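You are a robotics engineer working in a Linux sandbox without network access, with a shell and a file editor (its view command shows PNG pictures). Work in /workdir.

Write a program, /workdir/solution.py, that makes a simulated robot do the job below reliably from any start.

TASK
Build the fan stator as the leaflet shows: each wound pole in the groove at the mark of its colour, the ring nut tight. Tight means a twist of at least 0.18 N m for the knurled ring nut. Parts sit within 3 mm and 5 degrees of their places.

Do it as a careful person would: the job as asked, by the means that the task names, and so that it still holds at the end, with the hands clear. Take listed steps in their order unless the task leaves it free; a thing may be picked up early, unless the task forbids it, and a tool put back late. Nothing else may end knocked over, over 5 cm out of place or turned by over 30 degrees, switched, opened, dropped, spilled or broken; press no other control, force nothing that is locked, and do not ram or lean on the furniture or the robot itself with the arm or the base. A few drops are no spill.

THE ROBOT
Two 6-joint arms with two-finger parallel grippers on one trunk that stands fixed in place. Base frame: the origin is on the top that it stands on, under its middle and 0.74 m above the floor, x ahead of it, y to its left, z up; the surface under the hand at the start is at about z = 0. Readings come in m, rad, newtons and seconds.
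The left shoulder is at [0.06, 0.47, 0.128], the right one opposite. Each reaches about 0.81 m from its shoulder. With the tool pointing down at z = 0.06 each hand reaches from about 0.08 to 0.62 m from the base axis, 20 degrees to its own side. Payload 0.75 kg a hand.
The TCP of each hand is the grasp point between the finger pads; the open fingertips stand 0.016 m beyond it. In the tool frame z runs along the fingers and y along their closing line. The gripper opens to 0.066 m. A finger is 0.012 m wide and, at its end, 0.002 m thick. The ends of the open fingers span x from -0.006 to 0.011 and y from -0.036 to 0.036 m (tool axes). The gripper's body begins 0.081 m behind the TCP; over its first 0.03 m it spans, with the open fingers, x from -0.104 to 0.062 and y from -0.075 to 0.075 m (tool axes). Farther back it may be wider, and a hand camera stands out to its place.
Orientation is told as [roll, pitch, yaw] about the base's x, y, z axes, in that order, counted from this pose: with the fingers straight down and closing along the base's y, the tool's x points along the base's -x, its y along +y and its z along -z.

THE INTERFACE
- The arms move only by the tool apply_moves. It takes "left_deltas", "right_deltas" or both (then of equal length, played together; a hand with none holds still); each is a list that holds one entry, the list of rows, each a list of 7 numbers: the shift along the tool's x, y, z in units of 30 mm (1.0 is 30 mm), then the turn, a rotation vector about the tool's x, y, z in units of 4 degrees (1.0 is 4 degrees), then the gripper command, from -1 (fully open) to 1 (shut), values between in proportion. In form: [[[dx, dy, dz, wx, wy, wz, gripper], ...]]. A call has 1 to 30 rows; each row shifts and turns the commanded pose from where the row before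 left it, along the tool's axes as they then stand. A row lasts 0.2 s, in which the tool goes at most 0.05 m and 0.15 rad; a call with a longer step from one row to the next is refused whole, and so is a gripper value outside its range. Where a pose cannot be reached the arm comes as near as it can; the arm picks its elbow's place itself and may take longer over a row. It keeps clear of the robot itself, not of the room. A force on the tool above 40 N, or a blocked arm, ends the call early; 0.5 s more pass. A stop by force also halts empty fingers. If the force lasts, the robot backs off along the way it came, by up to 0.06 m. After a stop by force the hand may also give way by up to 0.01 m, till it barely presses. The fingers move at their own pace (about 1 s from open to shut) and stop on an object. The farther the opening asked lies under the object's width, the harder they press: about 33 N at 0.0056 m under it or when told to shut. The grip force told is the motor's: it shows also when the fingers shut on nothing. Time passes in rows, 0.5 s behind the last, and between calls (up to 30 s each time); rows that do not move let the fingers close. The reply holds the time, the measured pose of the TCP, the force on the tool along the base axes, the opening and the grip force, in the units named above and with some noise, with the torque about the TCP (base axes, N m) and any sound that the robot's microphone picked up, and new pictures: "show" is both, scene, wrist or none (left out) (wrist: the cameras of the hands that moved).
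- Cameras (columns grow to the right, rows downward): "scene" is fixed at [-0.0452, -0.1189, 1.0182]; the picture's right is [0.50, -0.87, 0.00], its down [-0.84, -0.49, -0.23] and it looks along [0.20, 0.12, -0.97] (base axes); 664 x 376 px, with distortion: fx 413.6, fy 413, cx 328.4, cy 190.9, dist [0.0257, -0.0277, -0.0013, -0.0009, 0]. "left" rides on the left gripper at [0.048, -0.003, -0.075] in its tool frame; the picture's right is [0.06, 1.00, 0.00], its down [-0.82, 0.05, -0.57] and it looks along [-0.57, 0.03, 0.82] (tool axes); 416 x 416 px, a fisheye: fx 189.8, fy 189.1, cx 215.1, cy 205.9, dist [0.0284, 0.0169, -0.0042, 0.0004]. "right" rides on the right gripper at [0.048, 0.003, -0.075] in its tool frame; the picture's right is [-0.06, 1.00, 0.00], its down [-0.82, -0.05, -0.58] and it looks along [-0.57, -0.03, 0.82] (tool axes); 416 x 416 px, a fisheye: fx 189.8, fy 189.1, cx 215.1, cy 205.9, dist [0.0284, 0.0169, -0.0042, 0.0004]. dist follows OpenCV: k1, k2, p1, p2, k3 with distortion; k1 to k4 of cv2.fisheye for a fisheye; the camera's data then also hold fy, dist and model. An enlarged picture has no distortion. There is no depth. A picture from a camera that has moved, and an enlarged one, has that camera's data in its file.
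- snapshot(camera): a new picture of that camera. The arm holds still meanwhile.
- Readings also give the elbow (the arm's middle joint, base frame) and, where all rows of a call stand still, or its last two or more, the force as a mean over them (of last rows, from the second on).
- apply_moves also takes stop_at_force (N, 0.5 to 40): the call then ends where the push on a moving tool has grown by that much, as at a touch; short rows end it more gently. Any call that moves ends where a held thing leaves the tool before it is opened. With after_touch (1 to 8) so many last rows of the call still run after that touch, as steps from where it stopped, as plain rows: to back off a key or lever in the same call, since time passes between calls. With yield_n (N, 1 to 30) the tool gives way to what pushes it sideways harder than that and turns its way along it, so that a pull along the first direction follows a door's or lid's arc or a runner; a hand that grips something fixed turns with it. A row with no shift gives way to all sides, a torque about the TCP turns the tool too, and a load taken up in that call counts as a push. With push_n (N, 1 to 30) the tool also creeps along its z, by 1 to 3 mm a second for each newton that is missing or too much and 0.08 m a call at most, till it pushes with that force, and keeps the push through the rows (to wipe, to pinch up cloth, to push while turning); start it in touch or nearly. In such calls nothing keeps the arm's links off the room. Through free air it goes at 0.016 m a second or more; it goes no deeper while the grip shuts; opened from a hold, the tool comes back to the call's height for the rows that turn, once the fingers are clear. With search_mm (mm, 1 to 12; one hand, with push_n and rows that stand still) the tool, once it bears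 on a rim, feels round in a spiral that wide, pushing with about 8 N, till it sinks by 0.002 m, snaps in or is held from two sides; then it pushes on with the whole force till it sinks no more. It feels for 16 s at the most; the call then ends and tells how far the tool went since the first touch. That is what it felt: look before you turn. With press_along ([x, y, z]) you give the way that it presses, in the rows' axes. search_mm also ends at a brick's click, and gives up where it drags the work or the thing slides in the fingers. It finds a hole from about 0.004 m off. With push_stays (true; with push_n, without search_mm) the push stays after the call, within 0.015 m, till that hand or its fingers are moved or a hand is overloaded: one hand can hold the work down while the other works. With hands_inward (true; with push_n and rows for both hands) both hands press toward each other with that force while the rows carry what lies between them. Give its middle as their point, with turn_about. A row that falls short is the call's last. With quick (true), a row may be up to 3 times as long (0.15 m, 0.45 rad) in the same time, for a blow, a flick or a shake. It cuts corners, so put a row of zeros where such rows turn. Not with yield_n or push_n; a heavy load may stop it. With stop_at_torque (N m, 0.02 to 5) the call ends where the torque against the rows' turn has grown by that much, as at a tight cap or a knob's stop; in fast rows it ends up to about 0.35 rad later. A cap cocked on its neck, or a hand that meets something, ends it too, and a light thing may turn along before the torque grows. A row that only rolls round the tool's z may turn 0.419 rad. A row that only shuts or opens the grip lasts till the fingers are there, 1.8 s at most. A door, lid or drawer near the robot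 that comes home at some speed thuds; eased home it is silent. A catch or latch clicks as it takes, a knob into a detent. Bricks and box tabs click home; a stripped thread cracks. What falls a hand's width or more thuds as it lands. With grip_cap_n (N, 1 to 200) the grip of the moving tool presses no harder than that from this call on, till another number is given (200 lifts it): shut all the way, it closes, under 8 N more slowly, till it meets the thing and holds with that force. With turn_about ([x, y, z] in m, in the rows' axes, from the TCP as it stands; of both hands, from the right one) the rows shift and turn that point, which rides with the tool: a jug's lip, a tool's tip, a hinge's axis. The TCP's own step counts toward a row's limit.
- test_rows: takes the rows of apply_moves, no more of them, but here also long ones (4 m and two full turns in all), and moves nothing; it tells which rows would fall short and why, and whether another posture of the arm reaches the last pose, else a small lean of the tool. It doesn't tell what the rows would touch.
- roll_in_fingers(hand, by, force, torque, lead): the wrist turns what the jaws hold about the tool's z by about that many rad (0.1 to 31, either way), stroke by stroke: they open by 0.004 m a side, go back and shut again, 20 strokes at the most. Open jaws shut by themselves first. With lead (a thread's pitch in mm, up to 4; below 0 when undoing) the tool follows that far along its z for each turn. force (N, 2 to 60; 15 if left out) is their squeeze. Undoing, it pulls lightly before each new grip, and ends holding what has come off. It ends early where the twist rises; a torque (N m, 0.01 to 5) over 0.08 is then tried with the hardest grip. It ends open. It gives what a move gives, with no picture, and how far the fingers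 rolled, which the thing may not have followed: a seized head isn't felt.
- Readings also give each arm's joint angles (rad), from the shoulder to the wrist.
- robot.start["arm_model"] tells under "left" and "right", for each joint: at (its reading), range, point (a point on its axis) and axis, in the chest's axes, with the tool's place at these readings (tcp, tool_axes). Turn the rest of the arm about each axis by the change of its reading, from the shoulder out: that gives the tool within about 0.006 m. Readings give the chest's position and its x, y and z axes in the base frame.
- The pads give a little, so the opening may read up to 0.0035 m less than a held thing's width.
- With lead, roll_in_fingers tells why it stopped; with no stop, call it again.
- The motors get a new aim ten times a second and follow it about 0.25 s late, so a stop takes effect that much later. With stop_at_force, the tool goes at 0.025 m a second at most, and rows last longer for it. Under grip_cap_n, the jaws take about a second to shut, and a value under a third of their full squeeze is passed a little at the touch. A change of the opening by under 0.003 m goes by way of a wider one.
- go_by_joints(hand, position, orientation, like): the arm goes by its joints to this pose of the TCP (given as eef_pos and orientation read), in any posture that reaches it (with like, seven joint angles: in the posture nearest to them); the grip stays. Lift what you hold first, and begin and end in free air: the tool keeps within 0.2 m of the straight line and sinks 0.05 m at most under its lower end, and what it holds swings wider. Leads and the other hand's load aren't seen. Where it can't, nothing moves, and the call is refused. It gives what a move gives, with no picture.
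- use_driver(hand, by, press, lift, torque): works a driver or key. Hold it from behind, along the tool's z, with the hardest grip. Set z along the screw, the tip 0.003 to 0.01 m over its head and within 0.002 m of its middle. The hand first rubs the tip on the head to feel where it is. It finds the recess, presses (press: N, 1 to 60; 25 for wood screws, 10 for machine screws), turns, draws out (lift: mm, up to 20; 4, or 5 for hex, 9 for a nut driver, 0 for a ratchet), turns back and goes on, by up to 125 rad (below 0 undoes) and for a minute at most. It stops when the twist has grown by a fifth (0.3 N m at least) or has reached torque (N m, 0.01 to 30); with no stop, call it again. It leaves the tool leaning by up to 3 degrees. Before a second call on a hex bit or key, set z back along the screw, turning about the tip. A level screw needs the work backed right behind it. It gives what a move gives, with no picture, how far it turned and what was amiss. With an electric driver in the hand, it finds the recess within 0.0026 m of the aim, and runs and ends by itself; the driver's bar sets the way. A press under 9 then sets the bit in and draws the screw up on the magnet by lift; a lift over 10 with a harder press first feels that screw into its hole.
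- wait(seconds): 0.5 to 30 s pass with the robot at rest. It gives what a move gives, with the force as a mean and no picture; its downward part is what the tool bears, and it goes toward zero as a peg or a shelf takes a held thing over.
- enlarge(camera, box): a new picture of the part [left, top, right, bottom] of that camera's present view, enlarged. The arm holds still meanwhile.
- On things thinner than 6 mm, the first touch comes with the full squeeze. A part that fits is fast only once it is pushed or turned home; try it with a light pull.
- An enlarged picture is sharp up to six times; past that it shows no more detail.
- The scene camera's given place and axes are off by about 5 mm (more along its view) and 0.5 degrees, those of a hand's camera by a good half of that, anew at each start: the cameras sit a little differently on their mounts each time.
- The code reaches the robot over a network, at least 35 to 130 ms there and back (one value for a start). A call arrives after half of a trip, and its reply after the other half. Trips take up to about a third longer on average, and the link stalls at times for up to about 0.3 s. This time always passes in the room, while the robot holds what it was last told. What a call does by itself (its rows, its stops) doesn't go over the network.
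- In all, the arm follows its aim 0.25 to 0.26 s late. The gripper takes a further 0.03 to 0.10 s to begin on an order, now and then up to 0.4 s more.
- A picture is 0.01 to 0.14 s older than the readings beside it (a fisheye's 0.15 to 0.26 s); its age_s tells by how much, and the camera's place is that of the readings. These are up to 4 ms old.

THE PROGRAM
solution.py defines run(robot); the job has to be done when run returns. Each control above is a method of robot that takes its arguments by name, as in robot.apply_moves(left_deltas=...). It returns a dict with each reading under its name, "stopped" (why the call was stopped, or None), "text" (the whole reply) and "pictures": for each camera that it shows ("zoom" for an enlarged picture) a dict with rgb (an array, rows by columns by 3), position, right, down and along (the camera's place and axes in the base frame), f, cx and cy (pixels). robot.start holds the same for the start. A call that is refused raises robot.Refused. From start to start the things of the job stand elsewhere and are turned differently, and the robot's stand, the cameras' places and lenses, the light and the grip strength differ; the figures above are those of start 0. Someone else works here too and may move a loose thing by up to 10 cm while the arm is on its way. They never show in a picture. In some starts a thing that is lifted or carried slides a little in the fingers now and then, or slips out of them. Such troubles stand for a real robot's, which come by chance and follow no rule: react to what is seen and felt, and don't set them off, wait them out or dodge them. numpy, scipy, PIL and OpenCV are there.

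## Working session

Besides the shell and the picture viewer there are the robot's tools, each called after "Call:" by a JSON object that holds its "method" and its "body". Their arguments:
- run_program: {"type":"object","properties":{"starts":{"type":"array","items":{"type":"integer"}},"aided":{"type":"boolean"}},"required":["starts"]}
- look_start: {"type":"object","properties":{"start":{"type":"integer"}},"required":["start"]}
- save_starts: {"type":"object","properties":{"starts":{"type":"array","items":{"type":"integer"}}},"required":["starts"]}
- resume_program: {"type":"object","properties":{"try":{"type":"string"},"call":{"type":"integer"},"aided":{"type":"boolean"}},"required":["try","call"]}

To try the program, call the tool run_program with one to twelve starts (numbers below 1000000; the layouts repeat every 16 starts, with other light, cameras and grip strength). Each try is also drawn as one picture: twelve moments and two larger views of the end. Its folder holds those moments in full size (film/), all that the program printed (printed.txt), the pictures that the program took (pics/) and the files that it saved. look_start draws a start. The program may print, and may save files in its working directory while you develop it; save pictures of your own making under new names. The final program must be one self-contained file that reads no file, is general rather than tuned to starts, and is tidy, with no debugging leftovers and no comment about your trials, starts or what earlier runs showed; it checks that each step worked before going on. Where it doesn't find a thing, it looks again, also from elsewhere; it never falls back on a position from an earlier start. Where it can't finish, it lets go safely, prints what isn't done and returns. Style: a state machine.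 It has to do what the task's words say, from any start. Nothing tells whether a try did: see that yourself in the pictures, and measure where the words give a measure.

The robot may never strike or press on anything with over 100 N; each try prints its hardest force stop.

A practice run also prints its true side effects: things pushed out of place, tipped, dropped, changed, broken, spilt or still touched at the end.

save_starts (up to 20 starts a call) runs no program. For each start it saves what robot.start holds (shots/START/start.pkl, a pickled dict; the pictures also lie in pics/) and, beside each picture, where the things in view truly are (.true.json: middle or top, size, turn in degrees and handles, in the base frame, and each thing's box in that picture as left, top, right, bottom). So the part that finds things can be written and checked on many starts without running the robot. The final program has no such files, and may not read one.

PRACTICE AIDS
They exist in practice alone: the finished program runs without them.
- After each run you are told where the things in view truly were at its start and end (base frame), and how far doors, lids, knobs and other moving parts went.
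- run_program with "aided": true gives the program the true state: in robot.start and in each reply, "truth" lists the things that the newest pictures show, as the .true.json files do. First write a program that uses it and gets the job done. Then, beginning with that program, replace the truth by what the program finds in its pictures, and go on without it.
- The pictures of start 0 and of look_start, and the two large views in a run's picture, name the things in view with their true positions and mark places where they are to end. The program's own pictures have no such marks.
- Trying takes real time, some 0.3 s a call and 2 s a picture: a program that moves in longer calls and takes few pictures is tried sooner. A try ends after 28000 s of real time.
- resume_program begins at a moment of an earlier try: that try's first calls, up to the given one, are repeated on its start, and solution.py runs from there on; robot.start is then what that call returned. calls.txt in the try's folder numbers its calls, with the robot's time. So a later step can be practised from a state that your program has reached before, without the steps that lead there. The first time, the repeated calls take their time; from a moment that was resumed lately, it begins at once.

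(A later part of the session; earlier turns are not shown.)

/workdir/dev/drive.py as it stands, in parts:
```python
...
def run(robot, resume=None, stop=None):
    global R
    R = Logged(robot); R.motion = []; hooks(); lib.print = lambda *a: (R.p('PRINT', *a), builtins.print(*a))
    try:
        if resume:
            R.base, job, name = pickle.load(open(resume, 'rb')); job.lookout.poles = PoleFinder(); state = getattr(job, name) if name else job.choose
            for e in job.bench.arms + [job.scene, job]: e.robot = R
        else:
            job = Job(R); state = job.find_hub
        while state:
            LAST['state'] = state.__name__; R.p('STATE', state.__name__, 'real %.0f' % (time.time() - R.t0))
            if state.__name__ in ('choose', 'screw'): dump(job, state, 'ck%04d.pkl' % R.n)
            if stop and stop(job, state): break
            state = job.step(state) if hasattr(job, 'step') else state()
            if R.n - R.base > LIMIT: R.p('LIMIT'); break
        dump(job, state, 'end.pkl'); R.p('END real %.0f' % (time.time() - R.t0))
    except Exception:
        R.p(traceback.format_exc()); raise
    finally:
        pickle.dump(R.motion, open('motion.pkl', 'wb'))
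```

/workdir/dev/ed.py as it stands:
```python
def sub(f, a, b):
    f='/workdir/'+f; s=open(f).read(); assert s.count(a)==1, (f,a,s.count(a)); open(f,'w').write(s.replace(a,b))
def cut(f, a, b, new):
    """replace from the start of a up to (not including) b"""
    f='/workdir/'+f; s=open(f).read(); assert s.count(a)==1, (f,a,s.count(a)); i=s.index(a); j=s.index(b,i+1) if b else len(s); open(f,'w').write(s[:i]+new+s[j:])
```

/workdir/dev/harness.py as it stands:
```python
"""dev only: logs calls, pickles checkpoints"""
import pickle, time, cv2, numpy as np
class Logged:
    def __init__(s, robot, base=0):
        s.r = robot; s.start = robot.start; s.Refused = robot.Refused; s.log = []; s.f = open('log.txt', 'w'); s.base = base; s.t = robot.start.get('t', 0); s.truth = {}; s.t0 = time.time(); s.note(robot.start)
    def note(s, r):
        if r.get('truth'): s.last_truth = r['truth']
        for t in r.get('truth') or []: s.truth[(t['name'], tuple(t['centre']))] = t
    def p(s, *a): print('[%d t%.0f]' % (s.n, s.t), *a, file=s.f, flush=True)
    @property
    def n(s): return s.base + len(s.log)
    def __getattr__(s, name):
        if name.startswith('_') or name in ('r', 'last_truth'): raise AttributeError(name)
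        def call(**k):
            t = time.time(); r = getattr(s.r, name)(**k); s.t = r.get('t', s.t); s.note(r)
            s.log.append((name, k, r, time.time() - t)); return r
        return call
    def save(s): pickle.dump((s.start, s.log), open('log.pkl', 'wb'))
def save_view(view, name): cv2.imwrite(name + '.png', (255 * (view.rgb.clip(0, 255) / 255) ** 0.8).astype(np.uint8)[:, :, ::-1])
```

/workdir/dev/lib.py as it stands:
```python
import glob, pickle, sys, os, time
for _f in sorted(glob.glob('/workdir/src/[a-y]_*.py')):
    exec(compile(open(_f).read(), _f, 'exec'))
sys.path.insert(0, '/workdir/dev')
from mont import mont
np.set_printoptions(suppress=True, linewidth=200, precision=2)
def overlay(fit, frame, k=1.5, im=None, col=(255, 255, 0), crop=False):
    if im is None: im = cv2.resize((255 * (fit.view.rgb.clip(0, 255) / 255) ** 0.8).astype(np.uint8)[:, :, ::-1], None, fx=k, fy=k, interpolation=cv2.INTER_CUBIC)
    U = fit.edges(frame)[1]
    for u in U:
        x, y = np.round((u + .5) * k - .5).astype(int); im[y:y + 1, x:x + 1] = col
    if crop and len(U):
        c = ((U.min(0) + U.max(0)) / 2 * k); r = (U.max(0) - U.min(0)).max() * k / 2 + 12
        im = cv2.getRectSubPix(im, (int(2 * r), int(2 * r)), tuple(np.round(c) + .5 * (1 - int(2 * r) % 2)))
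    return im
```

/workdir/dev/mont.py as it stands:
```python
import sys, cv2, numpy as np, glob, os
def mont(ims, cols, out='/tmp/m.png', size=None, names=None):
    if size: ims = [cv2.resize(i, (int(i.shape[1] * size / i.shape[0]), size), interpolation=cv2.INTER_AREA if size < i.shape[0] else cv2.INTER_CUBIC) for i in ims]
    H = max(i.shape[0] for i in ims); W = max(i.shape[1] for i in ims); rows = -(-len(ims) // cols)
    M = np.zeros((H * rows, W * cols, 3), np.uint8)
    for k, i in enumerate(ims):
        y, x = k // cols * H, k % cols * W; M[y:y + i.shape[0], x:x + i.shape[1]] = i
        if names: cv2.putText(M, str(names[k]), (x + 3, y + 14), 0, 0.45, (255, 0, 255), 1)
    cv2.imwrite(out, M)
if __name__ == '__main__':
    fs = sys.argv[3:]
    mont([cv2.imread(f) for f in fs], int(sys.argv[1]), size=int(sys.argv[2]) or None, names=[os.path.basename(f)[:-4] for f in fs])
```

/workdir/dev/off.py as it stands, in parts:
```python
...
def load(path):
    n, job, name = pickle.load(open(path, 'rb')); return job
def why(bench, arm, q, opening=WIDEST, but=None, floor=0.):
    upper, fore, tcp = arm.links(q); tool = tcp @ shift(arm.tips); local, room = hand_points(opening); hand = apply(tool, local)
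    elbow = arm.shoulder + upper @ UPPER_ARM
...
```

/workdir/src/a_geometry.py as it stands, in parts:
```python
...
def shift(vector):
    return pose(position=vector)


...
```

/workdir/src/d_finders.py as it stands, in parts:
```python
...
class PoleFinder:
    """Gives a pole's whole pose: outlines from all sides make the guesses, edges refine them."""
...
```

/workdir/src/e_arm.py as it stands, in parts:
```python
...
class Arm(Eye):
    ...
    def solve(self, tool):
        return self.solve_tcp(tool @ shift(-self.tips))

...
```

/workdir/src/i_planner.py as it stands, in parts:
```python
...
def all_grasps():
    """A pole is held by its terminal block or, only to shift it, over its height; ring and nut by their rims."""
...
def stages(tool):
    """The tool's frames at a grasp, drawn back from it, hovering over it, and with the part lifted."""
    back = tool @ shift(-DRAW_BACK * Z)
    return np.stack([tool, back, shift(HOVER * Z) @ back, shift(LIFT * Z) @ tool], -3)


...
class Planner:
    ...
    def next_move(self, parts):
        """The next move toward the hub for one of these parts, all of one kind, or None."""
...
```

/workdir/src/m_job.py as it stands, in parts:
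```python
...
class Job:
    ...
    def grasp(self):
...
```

```bash
cd /workdir; grep -n "" runs/027_start1/log.txt | awk '/PLAN.*ring nut/{f=1} f' | grep -v "track hub\|STATE\|close_in\|route" | cut -c1-190 | head -64
```

```text
474:[516 t751]   PLAN ('0.6', 'right', 'ring nut', [278 -207 13], 'up', [-0.0 0.0 1.0], 'z', [0.0 0.0 -1.0], 'y', [0 1 0], [-3 0 4], 'op 42', 'seat') cpu 0.1
476:[518 t754]   examine right ring nut OK 0.56 [277 -208 12] ('up', [-0.03 -0.02 1.00], 'low', [4.7]) true-err [1 -1 -3] tilt 0 cpu 0.9
478:[521 t757]   track ring nut True 0.40 [276.7 -207.3 13.1] up [0.00 0.02 1.00] true-err [1 -0 -2] tilt 0
480:[523 t761]   play right {'grip_cap_n': 200} [] tool [273.0 -208.3 9.1] op 0.0264 T -0.03
481:[525 t763]   load ring nut True [0.54 0.55] [278.1 -207.8 73.5] up [0.00 0.00 1.00] true-err [0 -1 -2] tilt 0 hold [-4.0 0.2 2.0] [-0.01 0.01 -1.00] 
484:[528 t770]   load ring nut True [0.45 0.51] [221.9 40.1 135.6] up [-0.00 0.00 1.00] true-err [1 -1 -0] tilt 0 hold [-4.1 0.1 2.0] [-0.00 0.01 -1.00] 
487:[531 t773]   load ring nut True [0.47 0.39] [221.6 39.8 85.3] up [0.00 0.00 1.00] true-err [2 -0 0] tilt 0 hold [-4.1 0.1 1.9] [-0.00 0.01 -1.00] 
488:[531 t773]   MISFIT 0.3 25.1 0.2 [0.3 0.1] [0.2 -0.1 -0.1]
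490:[533 t777]   play right {'push_n': 3.5} [] tool [224.2 43.8 66.9] op 0.0264 T -0.02
492:[536 t778]   load ring nut True [0.13 0.45] [221.6 40.5 72.1] up [0.06 0.04 1.00] true-err [2 -1 0] tilt 5 hold [-4.4 -0.1 1.0] [-0.07 -0.03 -1.00] 
493:[536 t778]   MISFIT 0.0 12.1 3.9 [0.0 -0.0] [2.2 -3.2 2.9]
496:[540 t782]   load ring nut True [0.41 0.40] [221.7 39.7 81.0] up [0.01 0.00 1.00] true-err [2 -0 -0] tilt 3 hold [-4.4 -0.1 1.0] [-0.07 -0.03 -1.00] 
497:[540 t782]   MISFIT 0.4 21.2 0.5 [0.3 0.2] [0.1 -0.5 -0.0]
499:[542 t785]   play right {'push_n': 3.5} [] tool [225.2 43.2 67.3] op 0.0264 T 0.03
501:[545 t786]   load ring nut True [0.41 0.37] [222.3 39.8 72.8] up [-0.01 -0.00 1.00] true-err [1 -0 -0] tilt 2 hold [-4.4 -0.1 1.0] [-0.07 -0.03 -1.00] 
502:[545 t786]   MISFIT 0.9 12.9 0.3 [-0.7 0.6] [-0.0 0.3 -0.1]
504:[546 t788]   play right {'grip_cap_n': 12} [] tool [225.1 43.2 67.5] op 0.0268 T 0.02
505:[547 t792]   play right {'push_n': 3} [] tool [222.6 44.4 67.7] op 0.0268 T 0.0
508:[552 t797]   track ring nut True 0.36 [221.4 39.9 71.3] up [0.01 0.02 1.00] true-err [1 -0 1] tilt 0
509:[552 t797]   MISFIT 0.3 11.5 1.3 [0.1 0.3] [1.1 -0.6 -18.2]
511:[555 t803]   play right {'grip_cap_n': 10} [] tool [222.1 40.6 67.1] op 0.0275 T 0.0
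512:[556 t808]   play right {'stop_at_torque': 0.12} [] tool [221.2 42.3 65.8] op 0.0271 T 0.04
515:[560 t813]   track ring nut True 0.30 [221.5 39.6 69.2] up [-0.03 0.01 1.00] true-err [1 -0 0] tilt 0
516:[560 t813]   MISFIT 0.4 9.1 1.7 [0.3 -0.3] [0.8 1.5 -17.7]
518:[563 t817]   play right {'grip_cap_n': 10} [] tool [223.3 41.8 62.9] op 0.0273 T 0.0
519:[564 t822]   play right {'stop_at_torque': 0.12} [] tool [221.1 42.5 61.4] op 0.0273 T 0.05
522:[568 t826]   track ring nut True 0.36 [221.7 40.2 68.0] up [-0.02 0.01 1.00] true-err [2 0 1] tilt 0
523:[568 t826]   MISFIT 0.6 8.1 1.7 [-0.2 0.6] [0.8 1.5 -15.9]
525:[571 t831]   play right {'grip_cap_n': 10} [] tool [224.0 42.3 62.2] op 0.0273 T 0.0
526:[572 t835]   play right {'stop_at_torque': 0.12} [] tool [220.9 43.6 60.9] op 0.0271 T 0.02
529:[576 t840]   track ring nut True 0.36 [221.9 39.9 67.0] up [0.01 0.01 1.00] true-err [2 -0 1] tilt 0
530:[576 t840]   MISFIT 0.4 7.0 0.7 [0.4 0.1] [0.6 -0.4 -11.1]
532:[579 t844]   play right {'grip_cap_n': 10} [] tool [222.9 41.0 61.5] op 0.0273 T 0.02
533:[580 t849]   play right {'stop_at_torque': 0.12} [] tool [220.9 42.8 62.1] op 0.0271 T 0.07
536:[584 t853]   track ring nut True 0.30 [221.9 39.8 65.3] up [-0.03 -0.00 1.00] true-err [2 -0 1] tilt 0
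537:[584 t853]   MISFIT 0.5 5.2 1.8 [-0.3 0.4] [0.1 1.8 -15.8]
539:[588 t859]   play right {'grip_cap_n': 10} [] tool [224.8 43.6 65.4] op 0.0273 T 0.02
540:[589 t864]   play right {'stop_at_torque': 0.12} [] tool [221.1 43.2 64.0] op 0.0271 T 0.05
543:[593 t869]   track ring nut True 0.34 [221.9 40.0 64.7] up [-0.01 0.00 1.00] true-err [2 0 2] tilt 0
544:[593 t869]   MISFIT 0.5 4.7 0.6 [-0.0 0.5] [-0.0 0.6 -15.2]
546:[596 t873]   play right {'grip_cap_n': 10} [] tool [225.0 43.8 62.2] op 0.0273 T 0.03
547:[597 t878]   play right {'stop_at_torque': 0.12} [] tool [221.1 43.1 61.9] op 0.0271 T 0.03
550:[601 t882]   track ring nut True 0.32 [224.1 42.0 67.4] up [-0.03 0.14 0.99] true-err [4 2 6] tilt 0
551:[601 t882]   MISFIT 4.4 7.6 8.4 [-0.6 4.4] [8.4 1.2 -8.8]
552:[601 t882] PRINT The ring nut has not caught the thread.
553:[604 t887]   examine right ring nut OK 0.36 [223 38 70] ('up', [-0.04 -0.56 0.83], 'low', [57.1]) true-err [3 -2 9] tilt 0 cpu 0.8
555:[605 t887]   PLAN ('0.5', 'left', 'ring nut', [223 38 70], 'up', [-0.0 -0.6 0.8], 'z', [0.0 0.0 -1.0], 'y', [-1 1 0], [-2 -3 4], 'op 42', 'seat') cpu 0.1
557:[608 t898]   examine left ring nut OK 0.34 [221 38 69] ('up', [-0.06 -0.51 0.86], 'low', [56.7]) true-err [1 -2 8] tilt 0 cpu 1.0
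559:[611 t901]   track ring nut True 0.30 [220.9 38.1 65.6] up [0.02 -0.51 0.86] true-err [1 -2 5] tilt 0
561:[613 t904]   play left {'grip_cap_n': 200} [] tool [217.0 33.2 63.8] op 0.0273 T -0.04
562:[614 t906]   play left {} ['stopped in row 6 (left hand): the held thing left the tool; the commanded pose is now the measured one'] tool [217.7 31.7 92.2] op 0.0 T -0.04
563:[615 t907] PRINT An arm was held up: stopped in row 6 (left hand): the held thing left the tool; the commanded pose is now the measured one
567:[615 t907] PRINT The ring nut has slipped out of the fingers.
570:[626 t920]   examine no view yellow pole [522 -510 27]
571:[635 t938]   play right {} ['the right upper arm leant on something, up to 30 N', 'stops so far: 1', 'stopped in row 7 (right hand): the arm was blocked (upper arm on something outside);
572:[636 t939] PRINT An arm was held up: stopped in row 7 (right hand): the arm was blocked (upper arm on something outside); the commanded pose is now the measured one
576:[637 t941]   play right {} ['stops so far: 1'] tool [312.7 -213.4 199.2] op 0.066 T -0.04
577:[638 t941]   examine no view yellow pole [518 -511 27]
578:[638 t941]   examine no view blue pole [577 -430 27]
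579:[639 t943]   play right {} ['stops so far: 1'] tool [338.2 -420.1 191.5] op 0.066 T -0.03
580:[640 t946]   play left {} ['stops so far: 1'] tool [327.6 296.3 201.4] op 0.066 T -0.04
581:[642 t949]   play left {} ['stops so far: 1'] tool [97.4 235.4 201.5] op 0.066 T 0.01
582:[644 t952]   play left {} ['stops so far: 1'] tool [339.7 418.9 191.7] op 0.066 T 0.02
583:[645 t954]   play right {} ['stops so far: 1'] tool [85.9 -166.4 195.3] op 0.066 T -0.01
```

```bash
cd /workdir; for s in 8 11; do echo == $s; grep -v "track hub\|close_in\|route" runs/027_start$s/log.txt | tail -32 | uniq -s 12 | cut -c1-190; done
```

```text
== 8
[306 t419]   load yellow pole True [0.45 0.44] [-7.1 279.0 96.4] up [-0.01 -0.01 1.00] true-err [7 -2 -3] tilt 1 hold [47.8 0.0 30.8] [0.00 0.00 -1.00] 
[306 t419] STATE set_down real 434
[306 t419] STATE put_aside real 435
[307 t419]   load yellow pole True [0.46 0.45] [-7.1 279.0 96.4] up [-0.01 -0.01 1.00] true-err [7 -2 -3] tilt 1 hold [47.8 0.1 30.8] [0.00 0.00 -1.00] 
[307 t419] STATE set_down real 437
[307 t419] STATE put_aside real 437
[308 t419]   load yellow pole True [0.45 0.46] [-7.1 279.0 96.4] up [-0.01 -0.01 1.00] true-err [7 -2 -4] tilt 1 hold [47.8 0.1 30.8] [0.00 0.00 -1.00] 
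[308 t419] STATE set_down real 439
[308 t419] STATE put_aside real 439
[309 t419]   load yellow pole True [0.45 0.45] [-7.1 279.0 96.4] up [-0.01 -0.01 1.00] true-err [7 -2 -4] tilt 1 hold [47.8 0.1 30.8] [0.00 0.00 -1.00] 
[309 t419] STATE set_down real 441
[309 t419] STATE put_aside real 441
[310 t419]   load yellow pole True [0.44 0.44] [-7.1 279.0 96.4] up [-0.01 -0.01 1.00] true-err [7 -2 -4] tilt 1 hold [47.8 0.1 30.8] [0.00 0.00 -1.00] 
[310 t419] STATE set_down real 443
[310 t419] STATE put_aside real 443
[311 t419]   load yellow pole True [0.46 0.44] [-7.1 279.0 96.3] up [-0.01 -0.01 1.00] true-err [7 -2 -4] tilt 1 hold [47.8 0.1 30.8] [0.00 0.00 -1.00] 
[311 t419] STATE set_down real 444
[311 t419] STATE put_aside real 445
[312 t419]   load yellow pole True [0.46 0.46] [-7.1 279.0 96.3] up [-0.01 -0.01 1.00] true-err [7 -1 -4] tilt 1 hold [47.8 0.1 30.8] [0.00 0.00 -1.00] 
[312 t419] STATE set_down real 446
[312 t419] STATE put_aside real 447
[313 t419]   load yellow pole True [0.45 0.46] [-7.1 279.0 96.3] up [-0.01 -0.01 1.00] true-err [7 -1 -4] tilt 1 hold [47.8 0.1 30.8] [0.00 0.00 -1.00] 
[313 t419] STATE set_down real 449
[313 t419] STATE put_aside real 449
[314 t419]   load yellow pole True [0.45 0.43] [-7.1 279.0 96.3] up [-0.01 -0.01 1.00] true-err [7 -1 -4] tilt 1 hold [47.8 0.1 30.8] [0.00 0.00 -1.00] 
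[314 t419] STATE set_down real 451
[314 t419] STATE put_aside real 451
[315 t419]   load yellow pole True [0.45 0.43] [-7.1 279.0 96.3] up [-0.01 -0.01 1.00] true-err [7 -1 -4] tilt 1 hold [47.8 0.1 30.8] [0.00 0.00 -1.00] 
[316 t433]   play left {'push_n': 3} [] tool [-5.3 283.3 105.6] op 0.0112 T 0.03
[318 t436]   play left {'push_n': 3} [] tool [-5.4 281.6 103.7] op 0.0112 T 0.0
[322 t443] PRINT Not done, because the yellow pole could not be put down. Still to fit: yellow pole, blue pole, blue pole, blue pole, connection ring, ring nut - the nut is not tight.
[322 t443] END real 463
== 11
[271 t375]   load yellow pole True [0.48 0.48] [145.8 344.1 96.8] up [0.02 -0.01 1.00] true-err [-3 2 -1] tilt 1 hold [46.2 -0.1 31.9] [-0.01 -0.00 -1.00] 
[271 t375] STATE set_down real 392
[271 t375] STATE put_aside real 392
[272 t375]   load yellow pole True [0.48 0.48] [145.8 344.1 96.8] up [0.02 -0.01 1.00] true-err [-3 2 -1] tilt 1 hold [46.2 -0.1 31.8] [-0.01 -0.00 -1.00] 
[272 t375] STATE set_down real 393
[272 t375] STATE put_aside real 393
[273 t375]   load yellow pole True [0.50 0.51] [145.8 344.1 96.8] up [0.02 -0.01 1.00] true-err [-3 2 -1] tilt 1 hold [46.2 -0.1 31.8] [-0.01 -0.00 -1.00] 
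[273 t375] STATE set_down real 394
[273 t375] STATE put_aside real 395
[274 t375]   load yellow pole True [0.47 0.50] [145.8 344.1 96.8] up [0.02 -0.01 1.00] true-err [-4 2 -1] tilt 1 hold [46.2 -0.1 31.8] [-0.01 -0.00 -1.00] 
[274 t375] STATE set_down real 396
[274 t375] STATE put_aside real 397
[275 t375]   load yellow pole True [0.47 0.50] [145.8 344.1 96.8] up [0.02 -0.01 1.00] true-err [-4 2 -1] tilt 1 hold [46.2 -0.1 31.8] [-0.01 -0.00 -1.00] 
[275 t375] STATE set_down real 398
[275 t375] STATE put_aside real 398
[276 t375]   load yellow pole True [0.47 0.47] [145.8 344.1 96.8] up [0.02 -0.01 1.00] true-err [-4 2 -2] tilt 1 hold [46.2 -0.1 31.8] [-0.01 -0.00 -1.00] 
[276 t375] STATE set_down real 400
[276 t375] STATE put_aside real 400
[277 t375]   load yellow pole True [0.48 0.48] [145.8 344.1 96.8] up [0.03 -0.01 1.00] true-err [-4 2 -2] tilt 1 hold [46.2 -0.1 31.9] [-0.01 -0.00 -1.00] 
[277 t375] STATE set_down real 401
[277 t375] STATE put_aside real 402
[278 t375]   load yellow pole True [0.50 0.48] [145.8 344.1 96.8] up [0.03 -0.01 1.00] true-err [-4 2 -2] tilt 1 hold [46.2 -0.1 31.8] [-0.01 -0.00 -1.00] 
[278 t375] STATE set_down real 403
[278 t375] STATE put_aside real 404
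[279 t375]   load yellow pole True [0.48 0.46] [145.8 344.1 96.8] up [0.03 -0.01 1.00] true-err [-4 2 -2] tilt 1 hold [46.2 -0.1 31.8] [-0.01 -0.00 -1.00] 
[279 t375] STATE set_down real 405
[279 t375] STATE put_aside real 406
[280 t375]   load yellow pole True [0.48 0.50] [145.8 344.1 96.8] up [0.03 -0.01 1.00] true-err [-4 2 -2] tilt 1 hold [46.2 -0.1 31.8] [-0.01 -0.00 -1.00] 
[281 t387]   play left {'push_n': 3} [] tool [154.4 341.7 108.2] op 0.011 T 0.02
[283 t389]   play left {'push_n': 3} [] tool [155.6 340.8 106.5] op 0.011 T -0.02
[288 t398] PRINT Not done, because the yellow pole could not be put down. Still to fit: yellow pole, yellow pole, blue pole, blue pole, blue pole, connection ring, ring nut - the nut is not 
[288 t398] END real 416
```

```bash
cd /workdir; for s in 8 11; do grep "PLAN" runs/027_start$s/log.txt | tail -1 | cut -c1-220;  grep -v "track hub" runs/027_start$s/log.txt | awk '/PLAN/{n=0; buf=""} {if (n<16) buf=buf "\n" substr($0,1,170); n++} END{print buf}' | tail -14; ls runs/027_start$s/ck*.pkl | tail -1; done; cat > /tmp/t1.py <<'EOF'
import sys; sys.path.insert(0,'/workdir/dev')
from off import *
import glob
for s in (8, 11):
    job = load(sorted(glob.glob(f'/workdir/runs/027_start{s}/ck*.pkl'))[-1]); b = job.bench
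    loose = [p for p in b.parts if p.kind == YELLOW and p.seat is None]
    m = job.planner.next_move(loose); arm = m.arm
    q = arm.solve(stages(m.part.frame @ m.grasp.frame))
    print(s, arm.name, q, arm.limits)
    for k in q: print(why(b, arm, k, m.grasp.opening, m.part), why(b, arm, k, m.grasp.opening, m.part, .045))
    up = arm.solve(shift(.008*Z) @ stages(m.part.frame @ m.grasp.frame)[3]); print(why(b, arm, up, m.grasp.opening, m.part, .045))
EOF
python /tmp/t1.py
```

```text
[288 t400]   PLAN ('0.8', 'left', 'yellow pole', [-10 281 21], 'up', [0.0 -0.0 1.0], 'z', [0.0 0.0 -1.0], 'y', [-0 -1 0], [47 0 32], 'op 26', 'seat') cpu 0.0
[288 t400]   route right 2 cpu 0.1
[289 t404]   route left 3 cpu 0.3
[291 t409]   examine left yellow pole OK 1.05 [-12 280 21] ('up', [0.00 -0.00 1.00], 'low', [-1.1]) true-err [4 -2 -2] tilt 0 cpu 0.6
[292 t409] STATE grasp real 412
[294 t411]   track yellow pole True 0.47 [-8.8 279.7 20.0] up [-0.00 -0.00 1.00] true-err [7 -2 -3] tilt 0
[295 t413]   close_in err [0.3 1.1 0.5] [0.1 0.1 -0.2]
[296 t415]   play left {'grip_cap_n': 200} [] tool [-5.1 287.0 29.5] op 0.0112 T -0.02
[298 t417]   load yellow pole True [0.50 0.48] [-8.0 279.9 81.5] up [-0.01 -0.01 1.00] true-err [7 -3 -2] tilt 0 hold [47.9 0.0 30.8] [0.00 0.00 -1.00] 
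[298 t417] STATE carry real 420
[298 t417]   route left None cpu 0.5
[298 t417] STATE put_aside real 420
[300 t419]   load yellow pole True [0.46 0.46] [-7.2 279.0 96.4] up [-0.01 -0.01 1.00] true-err [7 -3 -2] tilt 0 hold [47.8 0.0 30.8] [0.00 0.00 -1.00] 
[300 t419] STATE set_down real 423
[300 t419]   route left None cpu 0.8
runs/027_start8/ck0288.pkl
[253 t359]   PLAN ('0.3', 'left', 'yellow pole', [143 341 29], 'up', [-0.0 -0.0 1.0], 'z', [0.0 0.0 -1.0], 'y', [0 1 0], [47 0 32], 'op 26', 'seat') cpu 0.1
[254 t363]   route left 2 cpu 0.1
[256 t365]   examine left yellow pole OK 1.13 [146 341 31] ('up', [0.02 -0.01 1.00], 'low', [7.8]) true-err [-3 -0 -0] tilt 0 cpu 0.6
[257 t365] STATE grasp real 374
[259 t367]   track yellow pole True 0.39 [146.3 342.4 30.5] up [0.01 -0.01 1.00] true-err [-3 1 -1] tilt 0
[260 t369]   close_in err [1.0 1.0 0.3] [-0.1 0.2 0.0]
[261 t371]   play left {'grip_cap_n': 200} [] tool [152.7 343.4 39.7] op 0.011 T -0.03
[263 t373]   load yellow pole True [0.49 0.49] [146.2 344.4 91.1] up [0.02 -0.01 1.00] true-err [-3 1 0] tilt 0 hold [46.2 -0.1 31.9] [-0.01 -0.00 -1.00] 
[263 t373] STATE carry real 380
[263 t373]   route left None cpu 0.5
[263 t373] STATE put_aside real 380
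[265 t375]   load yellow pole True [0.51 0.51] [145.8 344.1 96.8] up [0.02 -0.02 1.00] true-err [-3 1 -0] tilt 1 hold [46.2 -0.1 31.9] [-0.01 -0.00 -1.00] 
[265 t375] STATE set_down real 382
[265 t375]   route left None cpu 0.3
[265 t375] STATE put_aside real 383
runs/027_start11/ck0253.pklTraceback (most recent call last):
  File "/tmp/t1.py", line 7, in <module>
    m = job.planner.next_move(loose); arm = m.arm
  File "/workdir/src/i_planner.py", line 199, in next_move
    table = [self.direct(part, part.frame, places) for part in parts]
             ~~~~~~~~~~~^^^^^^^^^^^^^^^^^^^^^^^^^^
  File "/workdir/src/i_planner.py", line 154, in direct
    picks = [(arm, self.picks(arm, part, frame, True)) for arm in self.arms]
                   ~~~~~~~~~~^^^^^^^^^^^^^^^^^^^^^^^^
  File "/workdir/src/i_planner.py", line 128, in picks
    grasps = [grasp for grasp in self.grasps[part.shape] if grasp.firm or not firm]
                                 ~~~~~~~~~~~^^^^^^^^^^^^
KeyError: <lib.Shape object at 0x7f0eb491a0d0>
```

```bash
cd /workdir; python - <<'EOF'
import sys; sys.path.insert(0, '/workdir/dev')
from ed import *
sub('dev/off.py', "n, job, name = pickle.load(open(path, 'rb')); return job", "n, job, name = pickle.load(open(path, 'rb'))\n    if job.planner: job.planner.grasps = all_grasps()\n    return job")
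sub('dev/drive.py', "job.lookout.poles = PoleFinder(); state", "job.lookout.poles = PoleFinder(); job.planner.grasps = all_grasps(); state")
EOF
python /tmp/t1.py
```

```text
8 left [[ 1.93 -0.31  2.55 -0.01  0.92  0.03]
 [ 1.93 -0.38  2.5  -0.01  1.04  0.03]
 [ 1.93 -0.45  2.4  -0.01  1.2   0.03]
 [ 1.93 -0.45  2.42 -0.01  1.19  0.03]] [[-2.93 -1.7   0.45 -2.93  0.2  -2.93]
 [ 2.93  1.1   2.99  2.93  2.08  2.93]]
(np.float64(8.0), [(8.0, 'ROOM', 'arm'), (29.8, 'floor', (-5, -14, 0))]) (np.float64(-15.2), [(-15.2, 'floor', (-5, -14, 0)), (8.0, 'ROOM', 'arm')])
(np.float64(4.9), [(4.9, 'ROOM', 'arm'), (37.3, 'MAST', (25, -19, -108))]) (np.float64(4.9), [(4.9, 'ROOM', 'arm'), (9.8, 'floor', (-5, -14, 0))])
(np.float64(12.5), [(12.5, 'ROOM', 'arm'), (29.6, 'MAST', 'arm')]) (np.float64(12.5), [(12.5, 'ROOM', 'arm'), (29.6, 'MAST', 'arm')])
(np.float64(14.3), [(14.3, 'ROOM', 'arm'), (28.6, 'MAST', 'arm')]) (np.float64(14.3), [(14.3, 'ROOM', 'arm'), (28.6, 'MAST', 'arm')])
(np.float64(10.9), [(10.9, 'ROOM', 'arm'), (30.8, 'MAST', 'arm')])
11 left [[ 0.93 -0.5   2.65  0.01  0.98  0.89]
 [ 0.93 -0.56  2.6   0.01  1.1   0.89]
 [ 0.93 -0.63  2.49  0.01  1.28  0.89]
 [ 0.93 -0.62  2.51  0.01  1.26  0.9 ]] [[-2.93 -1.7   0.45 -2.93  0.2  -2.93]
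 [ 2.93  1.1   2.99  2.93  2.08  2.93]]
(np.float64(9.7), [(9.7, 'ROOM', 'arm'), (16.5, 'PEDESTAL', (25, 77, -121))]) (np.float64(-15.2), [(-15.2, 'floor', (-5, -13, 0)), (9.7, 'ROOM', 'arm')])
(np.float64(8.4), [(8.4, 'ROOM', 'arm'), (16.5, 'PEDESTAL', (25, 77, -108))]) (np.float64(8.4), [(8.4, 'ROOM', 'arm'), (9.6, 'floor', (-5, 14, 0))])
(np.float64(11.9), [(11.9, 'ROOM', 'arm'), (38.0, 'PEDESTAL', (62, 13, -106))]) (np.float64(11.9), [(11.9, 'ROOM', 'arm'), (38.0, 'PEDESTAL', (62, 13, -106))])
(np.float64(13.5), [(13.5, 'ROOM', 'arm'), (36.5, 'PEDESTAL', (8, 77, -95))]) (np.float64(13.5), [(13.5, 'ROOM', 'arm'), (36.5, 'PEDESTAL', (8, 77, -95))])
(np.float64(11.0), [(11.0, 'ROOM', 'arm'), (38.5, 'PEDESTAL', (25, 38, -108))])
```

```bash
cd /workdir; cat > /tmp/t2.py <<'EOF'
import sys; sys.path.insert(0,'/workdir/dev')
from lib import *
ims=[];names=[]
def im(v): return (255*(np.float32(v['rgb']).clip(0,255)/255)**.8).astype(np.uint8)[:,:,::-1]
for f in ['ex505','ex521','ld0513','ld0528','ex568','ex619']:
    d=pickle.load(open(f'runs/027_start6/{f}.pkl','rb')); v=d['view'] if isinstance(d,dict) else d[0]
    ims.append(im(v)); names.append(f)
mont(ims,3,names=names,size=416)
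EOF
python /tmp/t2.py
```

```text
(no output)
```

View /tmp/m.png

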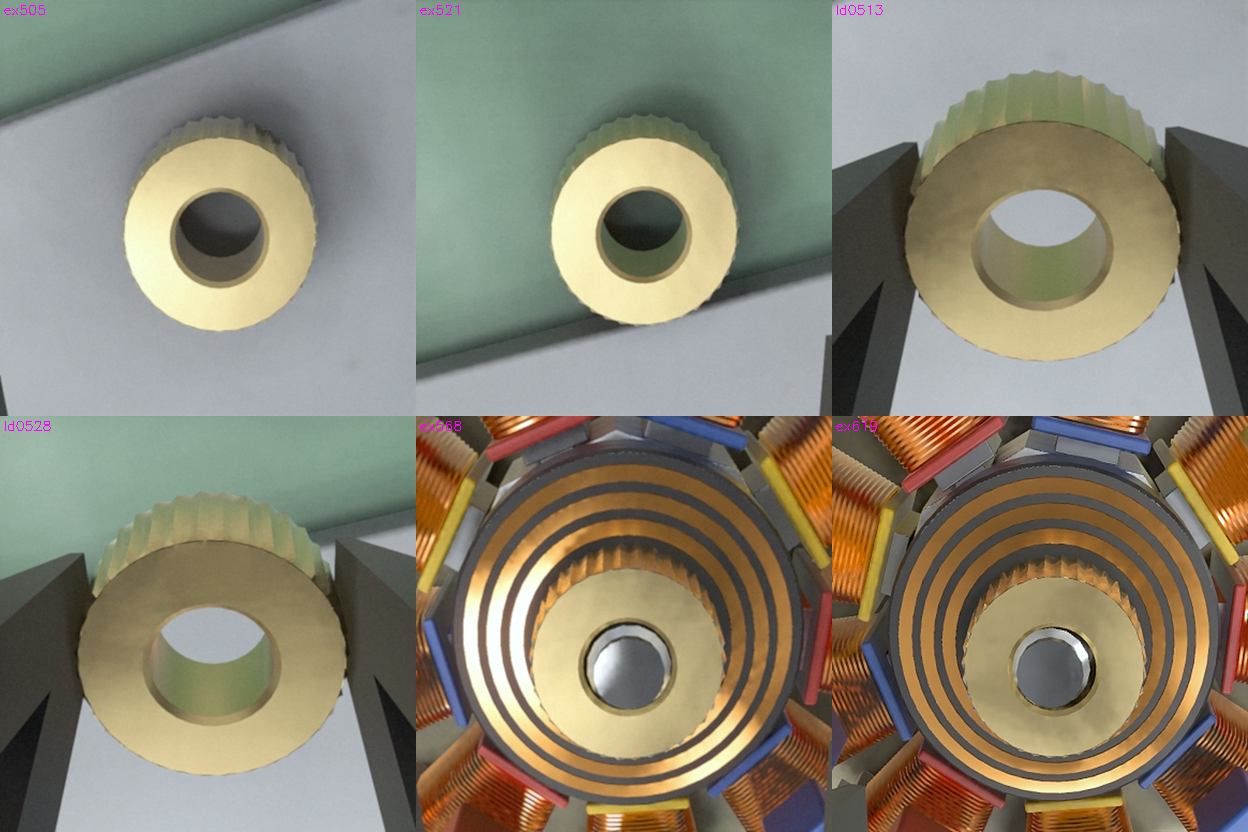

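```bash
cd /workdir/runs; python ../dev/mont.py 4 330 027_start1/z552_tr.jpg 027_start1/z576_tr.jpg 027_start1/z593_tr.jpg 027_start1/z601_tr.jpg 027_start5/z538_tr.jpg 027_start5/z583_tr.jpg 027_start5/z593_tr.jpg 027_start6/z616_tr.jpg
```

```text
(no output)
```

View /tmp/m.png

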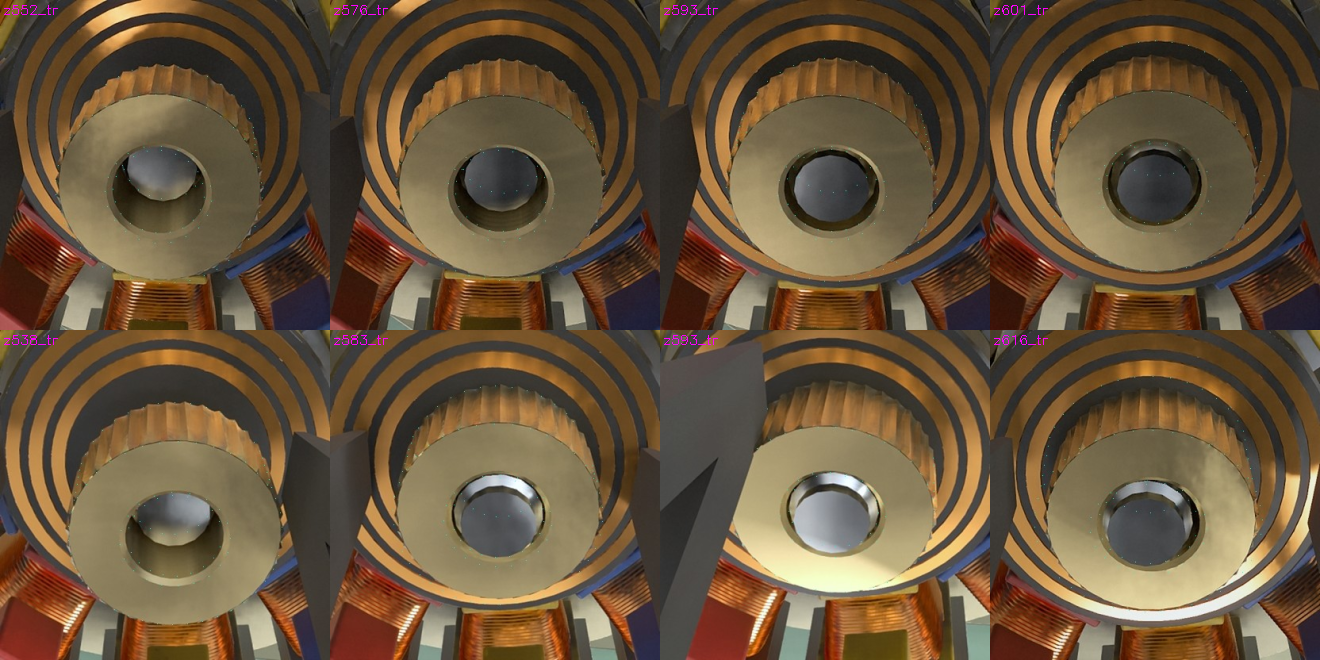

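```bash
cd /workdir; grep -B7 -A7 "has slipped" runs/027_start5/log.txt | grep "load\|play\|PLAN\|examine.*OK" | cut -c1-170; echo; grep -B7 -A9 "has slipped" runs/027_start6/log.txt | grep "load\|play\|PLAN\|examine.*OK" | cut -c1-170 | head -8; echo; awk '/has slipped/{f=1} f' runs/027_start12/log.txt | grep -v "track hub\|close_in\|STATE\|route\|play\|load" | cut -c1-230 | head -40; grep -B6 "has slipped" runs/027_start12/log.txt | cut -c1-170
```

```text
[417 t601]   play left {'grip_cap_n': 200} [] tool [258.8 -27.1 7.9] op 0.0528 T 0.02
[418 t604]   play left {} ['stopped in row 9 (left hand): the held thing left the tool; the commanded pose is now the measured one'] tool [259.2 -28.1 60.1] op 0.0 T -0.0
[428 t613]   examine left connection ring OK 0.44 [260 -21 11] ('up', [0.04 -0.25 0.97], 'low', [-1.2]) true-err [2 2 -1] tilt 16 cpu 0.6
[428 t613]   PLAN ('1.4', 'right', 'connection ring', [260 -21 11], 'up', [0.0 -0.3 1.0], 'z', [-0.1 0.2 -1.0], 'y', [-1 -0 0], [-0 0 3], 'op 66', 'seat') cpu 1.7
[431 t622]   examine right connection ring OK 0.41 [256 -21 10] ('up', [0.03 -0.26 0.97], 'low', [-1.9]) true-err [-2 2 -2] tilt 16 cpu 0.7
[437 t630]   play right {'grip_cap_n': 200} [] tool [258.3 -21.4 7.7] op 0.052 T -0.05
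[438 t632]   play right {} ['stopped in row 9 (right hand): the held thing left the tool; the commanded pose is now the measured one'] tool [258.9 -20.5 58.6] op 0.0 T 0.
[448 t642]   examine right connection ring OK 0.40 [255 -19 12] ('up', [0.05 -0.25 0.97], 'low', [-0.2]) true-err [-0 1 1] tilt 14 cpu 0.6
[448 t642]   PLAN ('1.3', 'left', 'connection ring', [255 -19 12], 'up', [0.0 -0.2 1.0], 'z', [0.0 0.0 -1.0], 'y', [1 -0 0], [0 0 3], 'op 66', 'seat') cpu 1.4

[333 t442]   load blue pole False [0.07 0.08 0.08 0.12 0.15 0.07 0.14 0.06 0.08 0.04] [235.2 206.8 92.7] up [0.00 0.01 1.00] true-err [4 3 62] tilt 0 hold [46.9 -0.0 32.8
[334 t444]   play left {} ['stopped in row 1 (left hand): the held thing left the tool; the commanded pose is now the measured one'] tool [228.5 206.3 103.5] op 0.0 T 0.0
[340 t448]   examine left blue pole OK 1.03 [236 206 30] ('up', [0.00 0.01 1.00], 'low', [7.3]) true-err [5 2 -1] tilt 0 cpu 0.4
[340 t448]   PLAN ('0.3', 'right', 'blue pole', [278 -258 30], 'up', [0.0 -0.0 1.0], 'z', [0.0 0.0 -1.0], 'y', [0 1 0], [47 0 32], 'op 26', 'seat') cpu 0.2
[343 t456]   examine right blue pole OK 1.05 [278 -258 29] ('up', [0.01 0.00 1.00], 'low', [6.4]) true-err [2 2 -2] tilt 0 cpu 0.5
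[513 t673]   load ring nut True [0.58 0.59] [360.3 -252.7 73.6] up [-0.00 0.00 1.00] true-err [2 0 -0] tilt 0 hold [2.3 0.0 2.1] [0.01 -0.00 -1.00] 
[514 t676]   play right {} ['stopped in row 8 (right hand): the held thing left the tool; the commanded pose is now the measured one'] tool [299.9 -35.6 112.3] op 0.0 T -
[519 t679]   examine right ring nut OK 0.60 [370 -156 6] ('up', [-0.02 0.01 1.00], 'low', [-0.7]) true-err [4 0 -1] tilt 180 cpu 1.0

[270 t368] PRINT The red pole has slipped out of the fingers.
[275 t372]   examine left red pole OK 1.02 [111 91 18] ('up', [-1.00 0.07 -0.01], 'low', [-1.6]) true-err [3 4 -1] tilt 90 cpu 0.3
[275 t372]   PLAN ('3.6', 'left', 'red pole', [111 91 18], 'up', [-1.0 0.1 -0.0], 'z', [0.9 0.0 -0.5], 'y', [0 1 0], [52 0 35], 'op 26', ('stand', [147 66 22], [0.0 0.0 1.0])) cpu 0.7
[277 t375]   examine left red pole OK 1.08 [110 91 18] ('up', [-1.00 0.07 -0.00], 'low', [-0.7]) true-err [2 4 -1] tilt 90 cpu 0.7
[280 t378]   track red pole True 0.45 [110.5 91.9 18.4] up [-1.00 0.08 -0.00] true-err [3 5 -1] tilt 90
[287 t390]   examine no view yellow pole [294 108 31]
[287 t390]   track yellow pole False 0.06 [293.5 108.3 31.3] up [0.01 -0.00 1.00] true-err [5 2 0] tilt 0
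[294 t400]   examine left red pole OK 0.83 [146 64 22] ('up', [-0.02 0.00 1.00], 'low', [-0.9]) true-err [3 3 -1] tilt 0 cpu 0.4
[295 t400]   examine no view yellow pole [294 108 31]
[295 t400]   track yellow pole False 0.28 [293.5 108.3 31.3] up [0.01 -0.00 1.00] true-err [5 2 0] tilt 0
[295 t400]   PLAN ('0.0', 'left', 'red pole', [146 64 22], 'up', [-0.0 0.0 1.0], 'z', [0.0 0.0 -1.0], 'y', [0 1 0], [47 0 32], 'op 26', 'seat') cpu 0.2
[297 t404]   examine left red pole OK 1.03 [146 64 21] ('up', [-0.01 0.01 1.00], 'low', [-1.5]) true-err [3 3 -2] tilt 0 cpu 0.4
[300 t406]   track red pole True 0.42 [145.7 64.7 20.0] up [0.00 0.00 1.00] true-err [3 4 -3] tilt 0
[310 t418]   MISFIT 1.3 28.6 0.5 [-0.8 -0.6] [-0.0 -0.0 -0.5]
[313 t425]   land err [1.0 -0.9 2.0] bias [2 3 -8 -0 3 6]
[315 t425]   MISFIT 1.2 33.6 0.3 [-0.6 0.6] [0.2 0.1 0.1]
[332 t449]   examine left red pole OK 0.95 [146 67 20] ('up', [0.00 -0.00 1.00], 'low', [-2.2]) true-err [2 4 -3] tilt 0 cpu 0.7
[333 t449]   PLAN ('0.0', 'left', 'red pole', [146 67 20], 'up', [0.0 -0.0 1.0], 'z', [0.0 0.0 -1.0], 'y', [0 1 0], [47 0 32], 'op 26', 'seat') cpu 0.1
[335 t452]   examine left red pole OK 0.96 [146 67 20] ('up', [0.00 -0.00 1.00], 'low', [-2.5]) true-err [2 4 -3] tilt 0 cpu 0.5
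[338 t454]   track red pole True 0.42 [146.5 67.2 19.5] up [0.00 -0.00 1.00] true-err [3 4 -4] tilt 0
[348 t466]   MISFIT 2.3 30.5 0.3 [-1.4 1.3] [0.3 0.1 -0.2]
[353 t474]   MISFIT 0.7 31.8 0.4 [0.5 -0.7] [-0.3 0.2 0.2]
[371 t503]   examine left red pole OK 0.91 [146 67 21] ('up', [0.01 -0.01 1.00], 'low', [-1.6]) true-err [4 4 -2] tilt 0 cpu 0.5
[372 t503]   PLAN ('0.0', 'left', 'red pole', [146 67 21], 'up', [0.0 -0.0 1.0], 'z', [0.0 0.0 -1.0], 'y', [0 1 0], [47 0 32], 'op 26', 'seat') cpu 0.1
[374 t505]   examine left red pole OK 0.91 [146 67 21] ('up', [0.01 -0.01 1.00], 'low', [-2.1]) true-err [4 4 -2] tilt 0 cpu 0.6
[377 t508]   track red pole True 0.41 [145.6 67.1 20.5] up [0.01 -0.01 1.00] true-err [4 4 -3] tilt 0
[388 t524]   MISFIT 1.3 32.8 0.6 [-0.8 0.6] [0.5 0.2 -0.2]
[393 t532]   MISFIT 1.3 32.2 0.2 [-0.9 -0.3] [-0.1 -0.1 0.2]
[398 t540]   MISFIT 1.0 29.7 2.4 [1.3 -0.5] [-0.3 -2.4 -0.1]
[403 t548]   MISFIT 1.0 33.5 0.4 [0.3 1.0] [0.3 0.3 -0.1]
[408 t554]   MISFIT 0.5 -0.6 0.8 [0.2 0.4] [0.8 0.1 -0.2]
[413 t560]   track red pole True 0.37 [232.3 -8.4 38.4] up [0.00 0.00 1.00] true-err [1 2 -3] tilt 0
[413 t560]   MISFIT 0.6 -2.6 0.5 [-0.1 0.3] [-0.0 -0.3 0.4]
[414 t560]   examine left red pole OK 0.95 [232 -8 37] ('up', [0.00 0.00 1.00], 'low', [14.9]) true-err [1 2 -4] tilt 0 cpu 0.6
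[415 t560]   PLAN ('0.0', 'left', 'red pole', [232 -8 37], 'up', [0.0 0.0 1.0], 'z', [0.0 0.0 -1.0], 'y', [0 1 0], [47 0 32], 'op 26', 'seat') cpu 0.1
[417 t563]   examine left red pole OK 0.94 [233 -8 45] ('up', [0.10 -0.01 1.00], 'low', [21.2]) true-err [2 2 4] tilt 0 cpu 0.6
[420 t565]   track red pole True 0.36 [232.2 -8.2 37.7] up [-0.00 0.01 1.00] true-err [1 2 -3] tilt 0
[430 t576]   MISFIT 2.3 37.9 0.3 [1.5 2.0] [0.2 0.1 -0.0]
[434 t582]   MISFIT 0.5 31.7 0.2 [0.2 -0.5] [0.1 0.1 -0.1]
[439 t589]   MISFIT 1.1 3.7 0.6 [1.5 0.1] [0.6 0.0 -0.0]
[268 t365]   play left {'grip_cap_n': 200} [] tool [141.1 71.6 30.2] op 0.0112 T 0.0
[269 t367]   play left {} ['stopped in row 9 (left hand): the held thing left the tool; the commanded pose is now the measured one'] tool [141.3 71.9 86.2] op 0.0 T -0.06
[270 t368] PRINT An arm was held up: stopped in row 9 (left hand): the held thing left the tool; the commanded pose is now the measured one
[270 t368] STATE recover real 394
[270 t368] STATE put_aside real 394
[270 t368] STATE lose real 394
[270 t368] PRINT The red pole has slipped out of the fingers.
```

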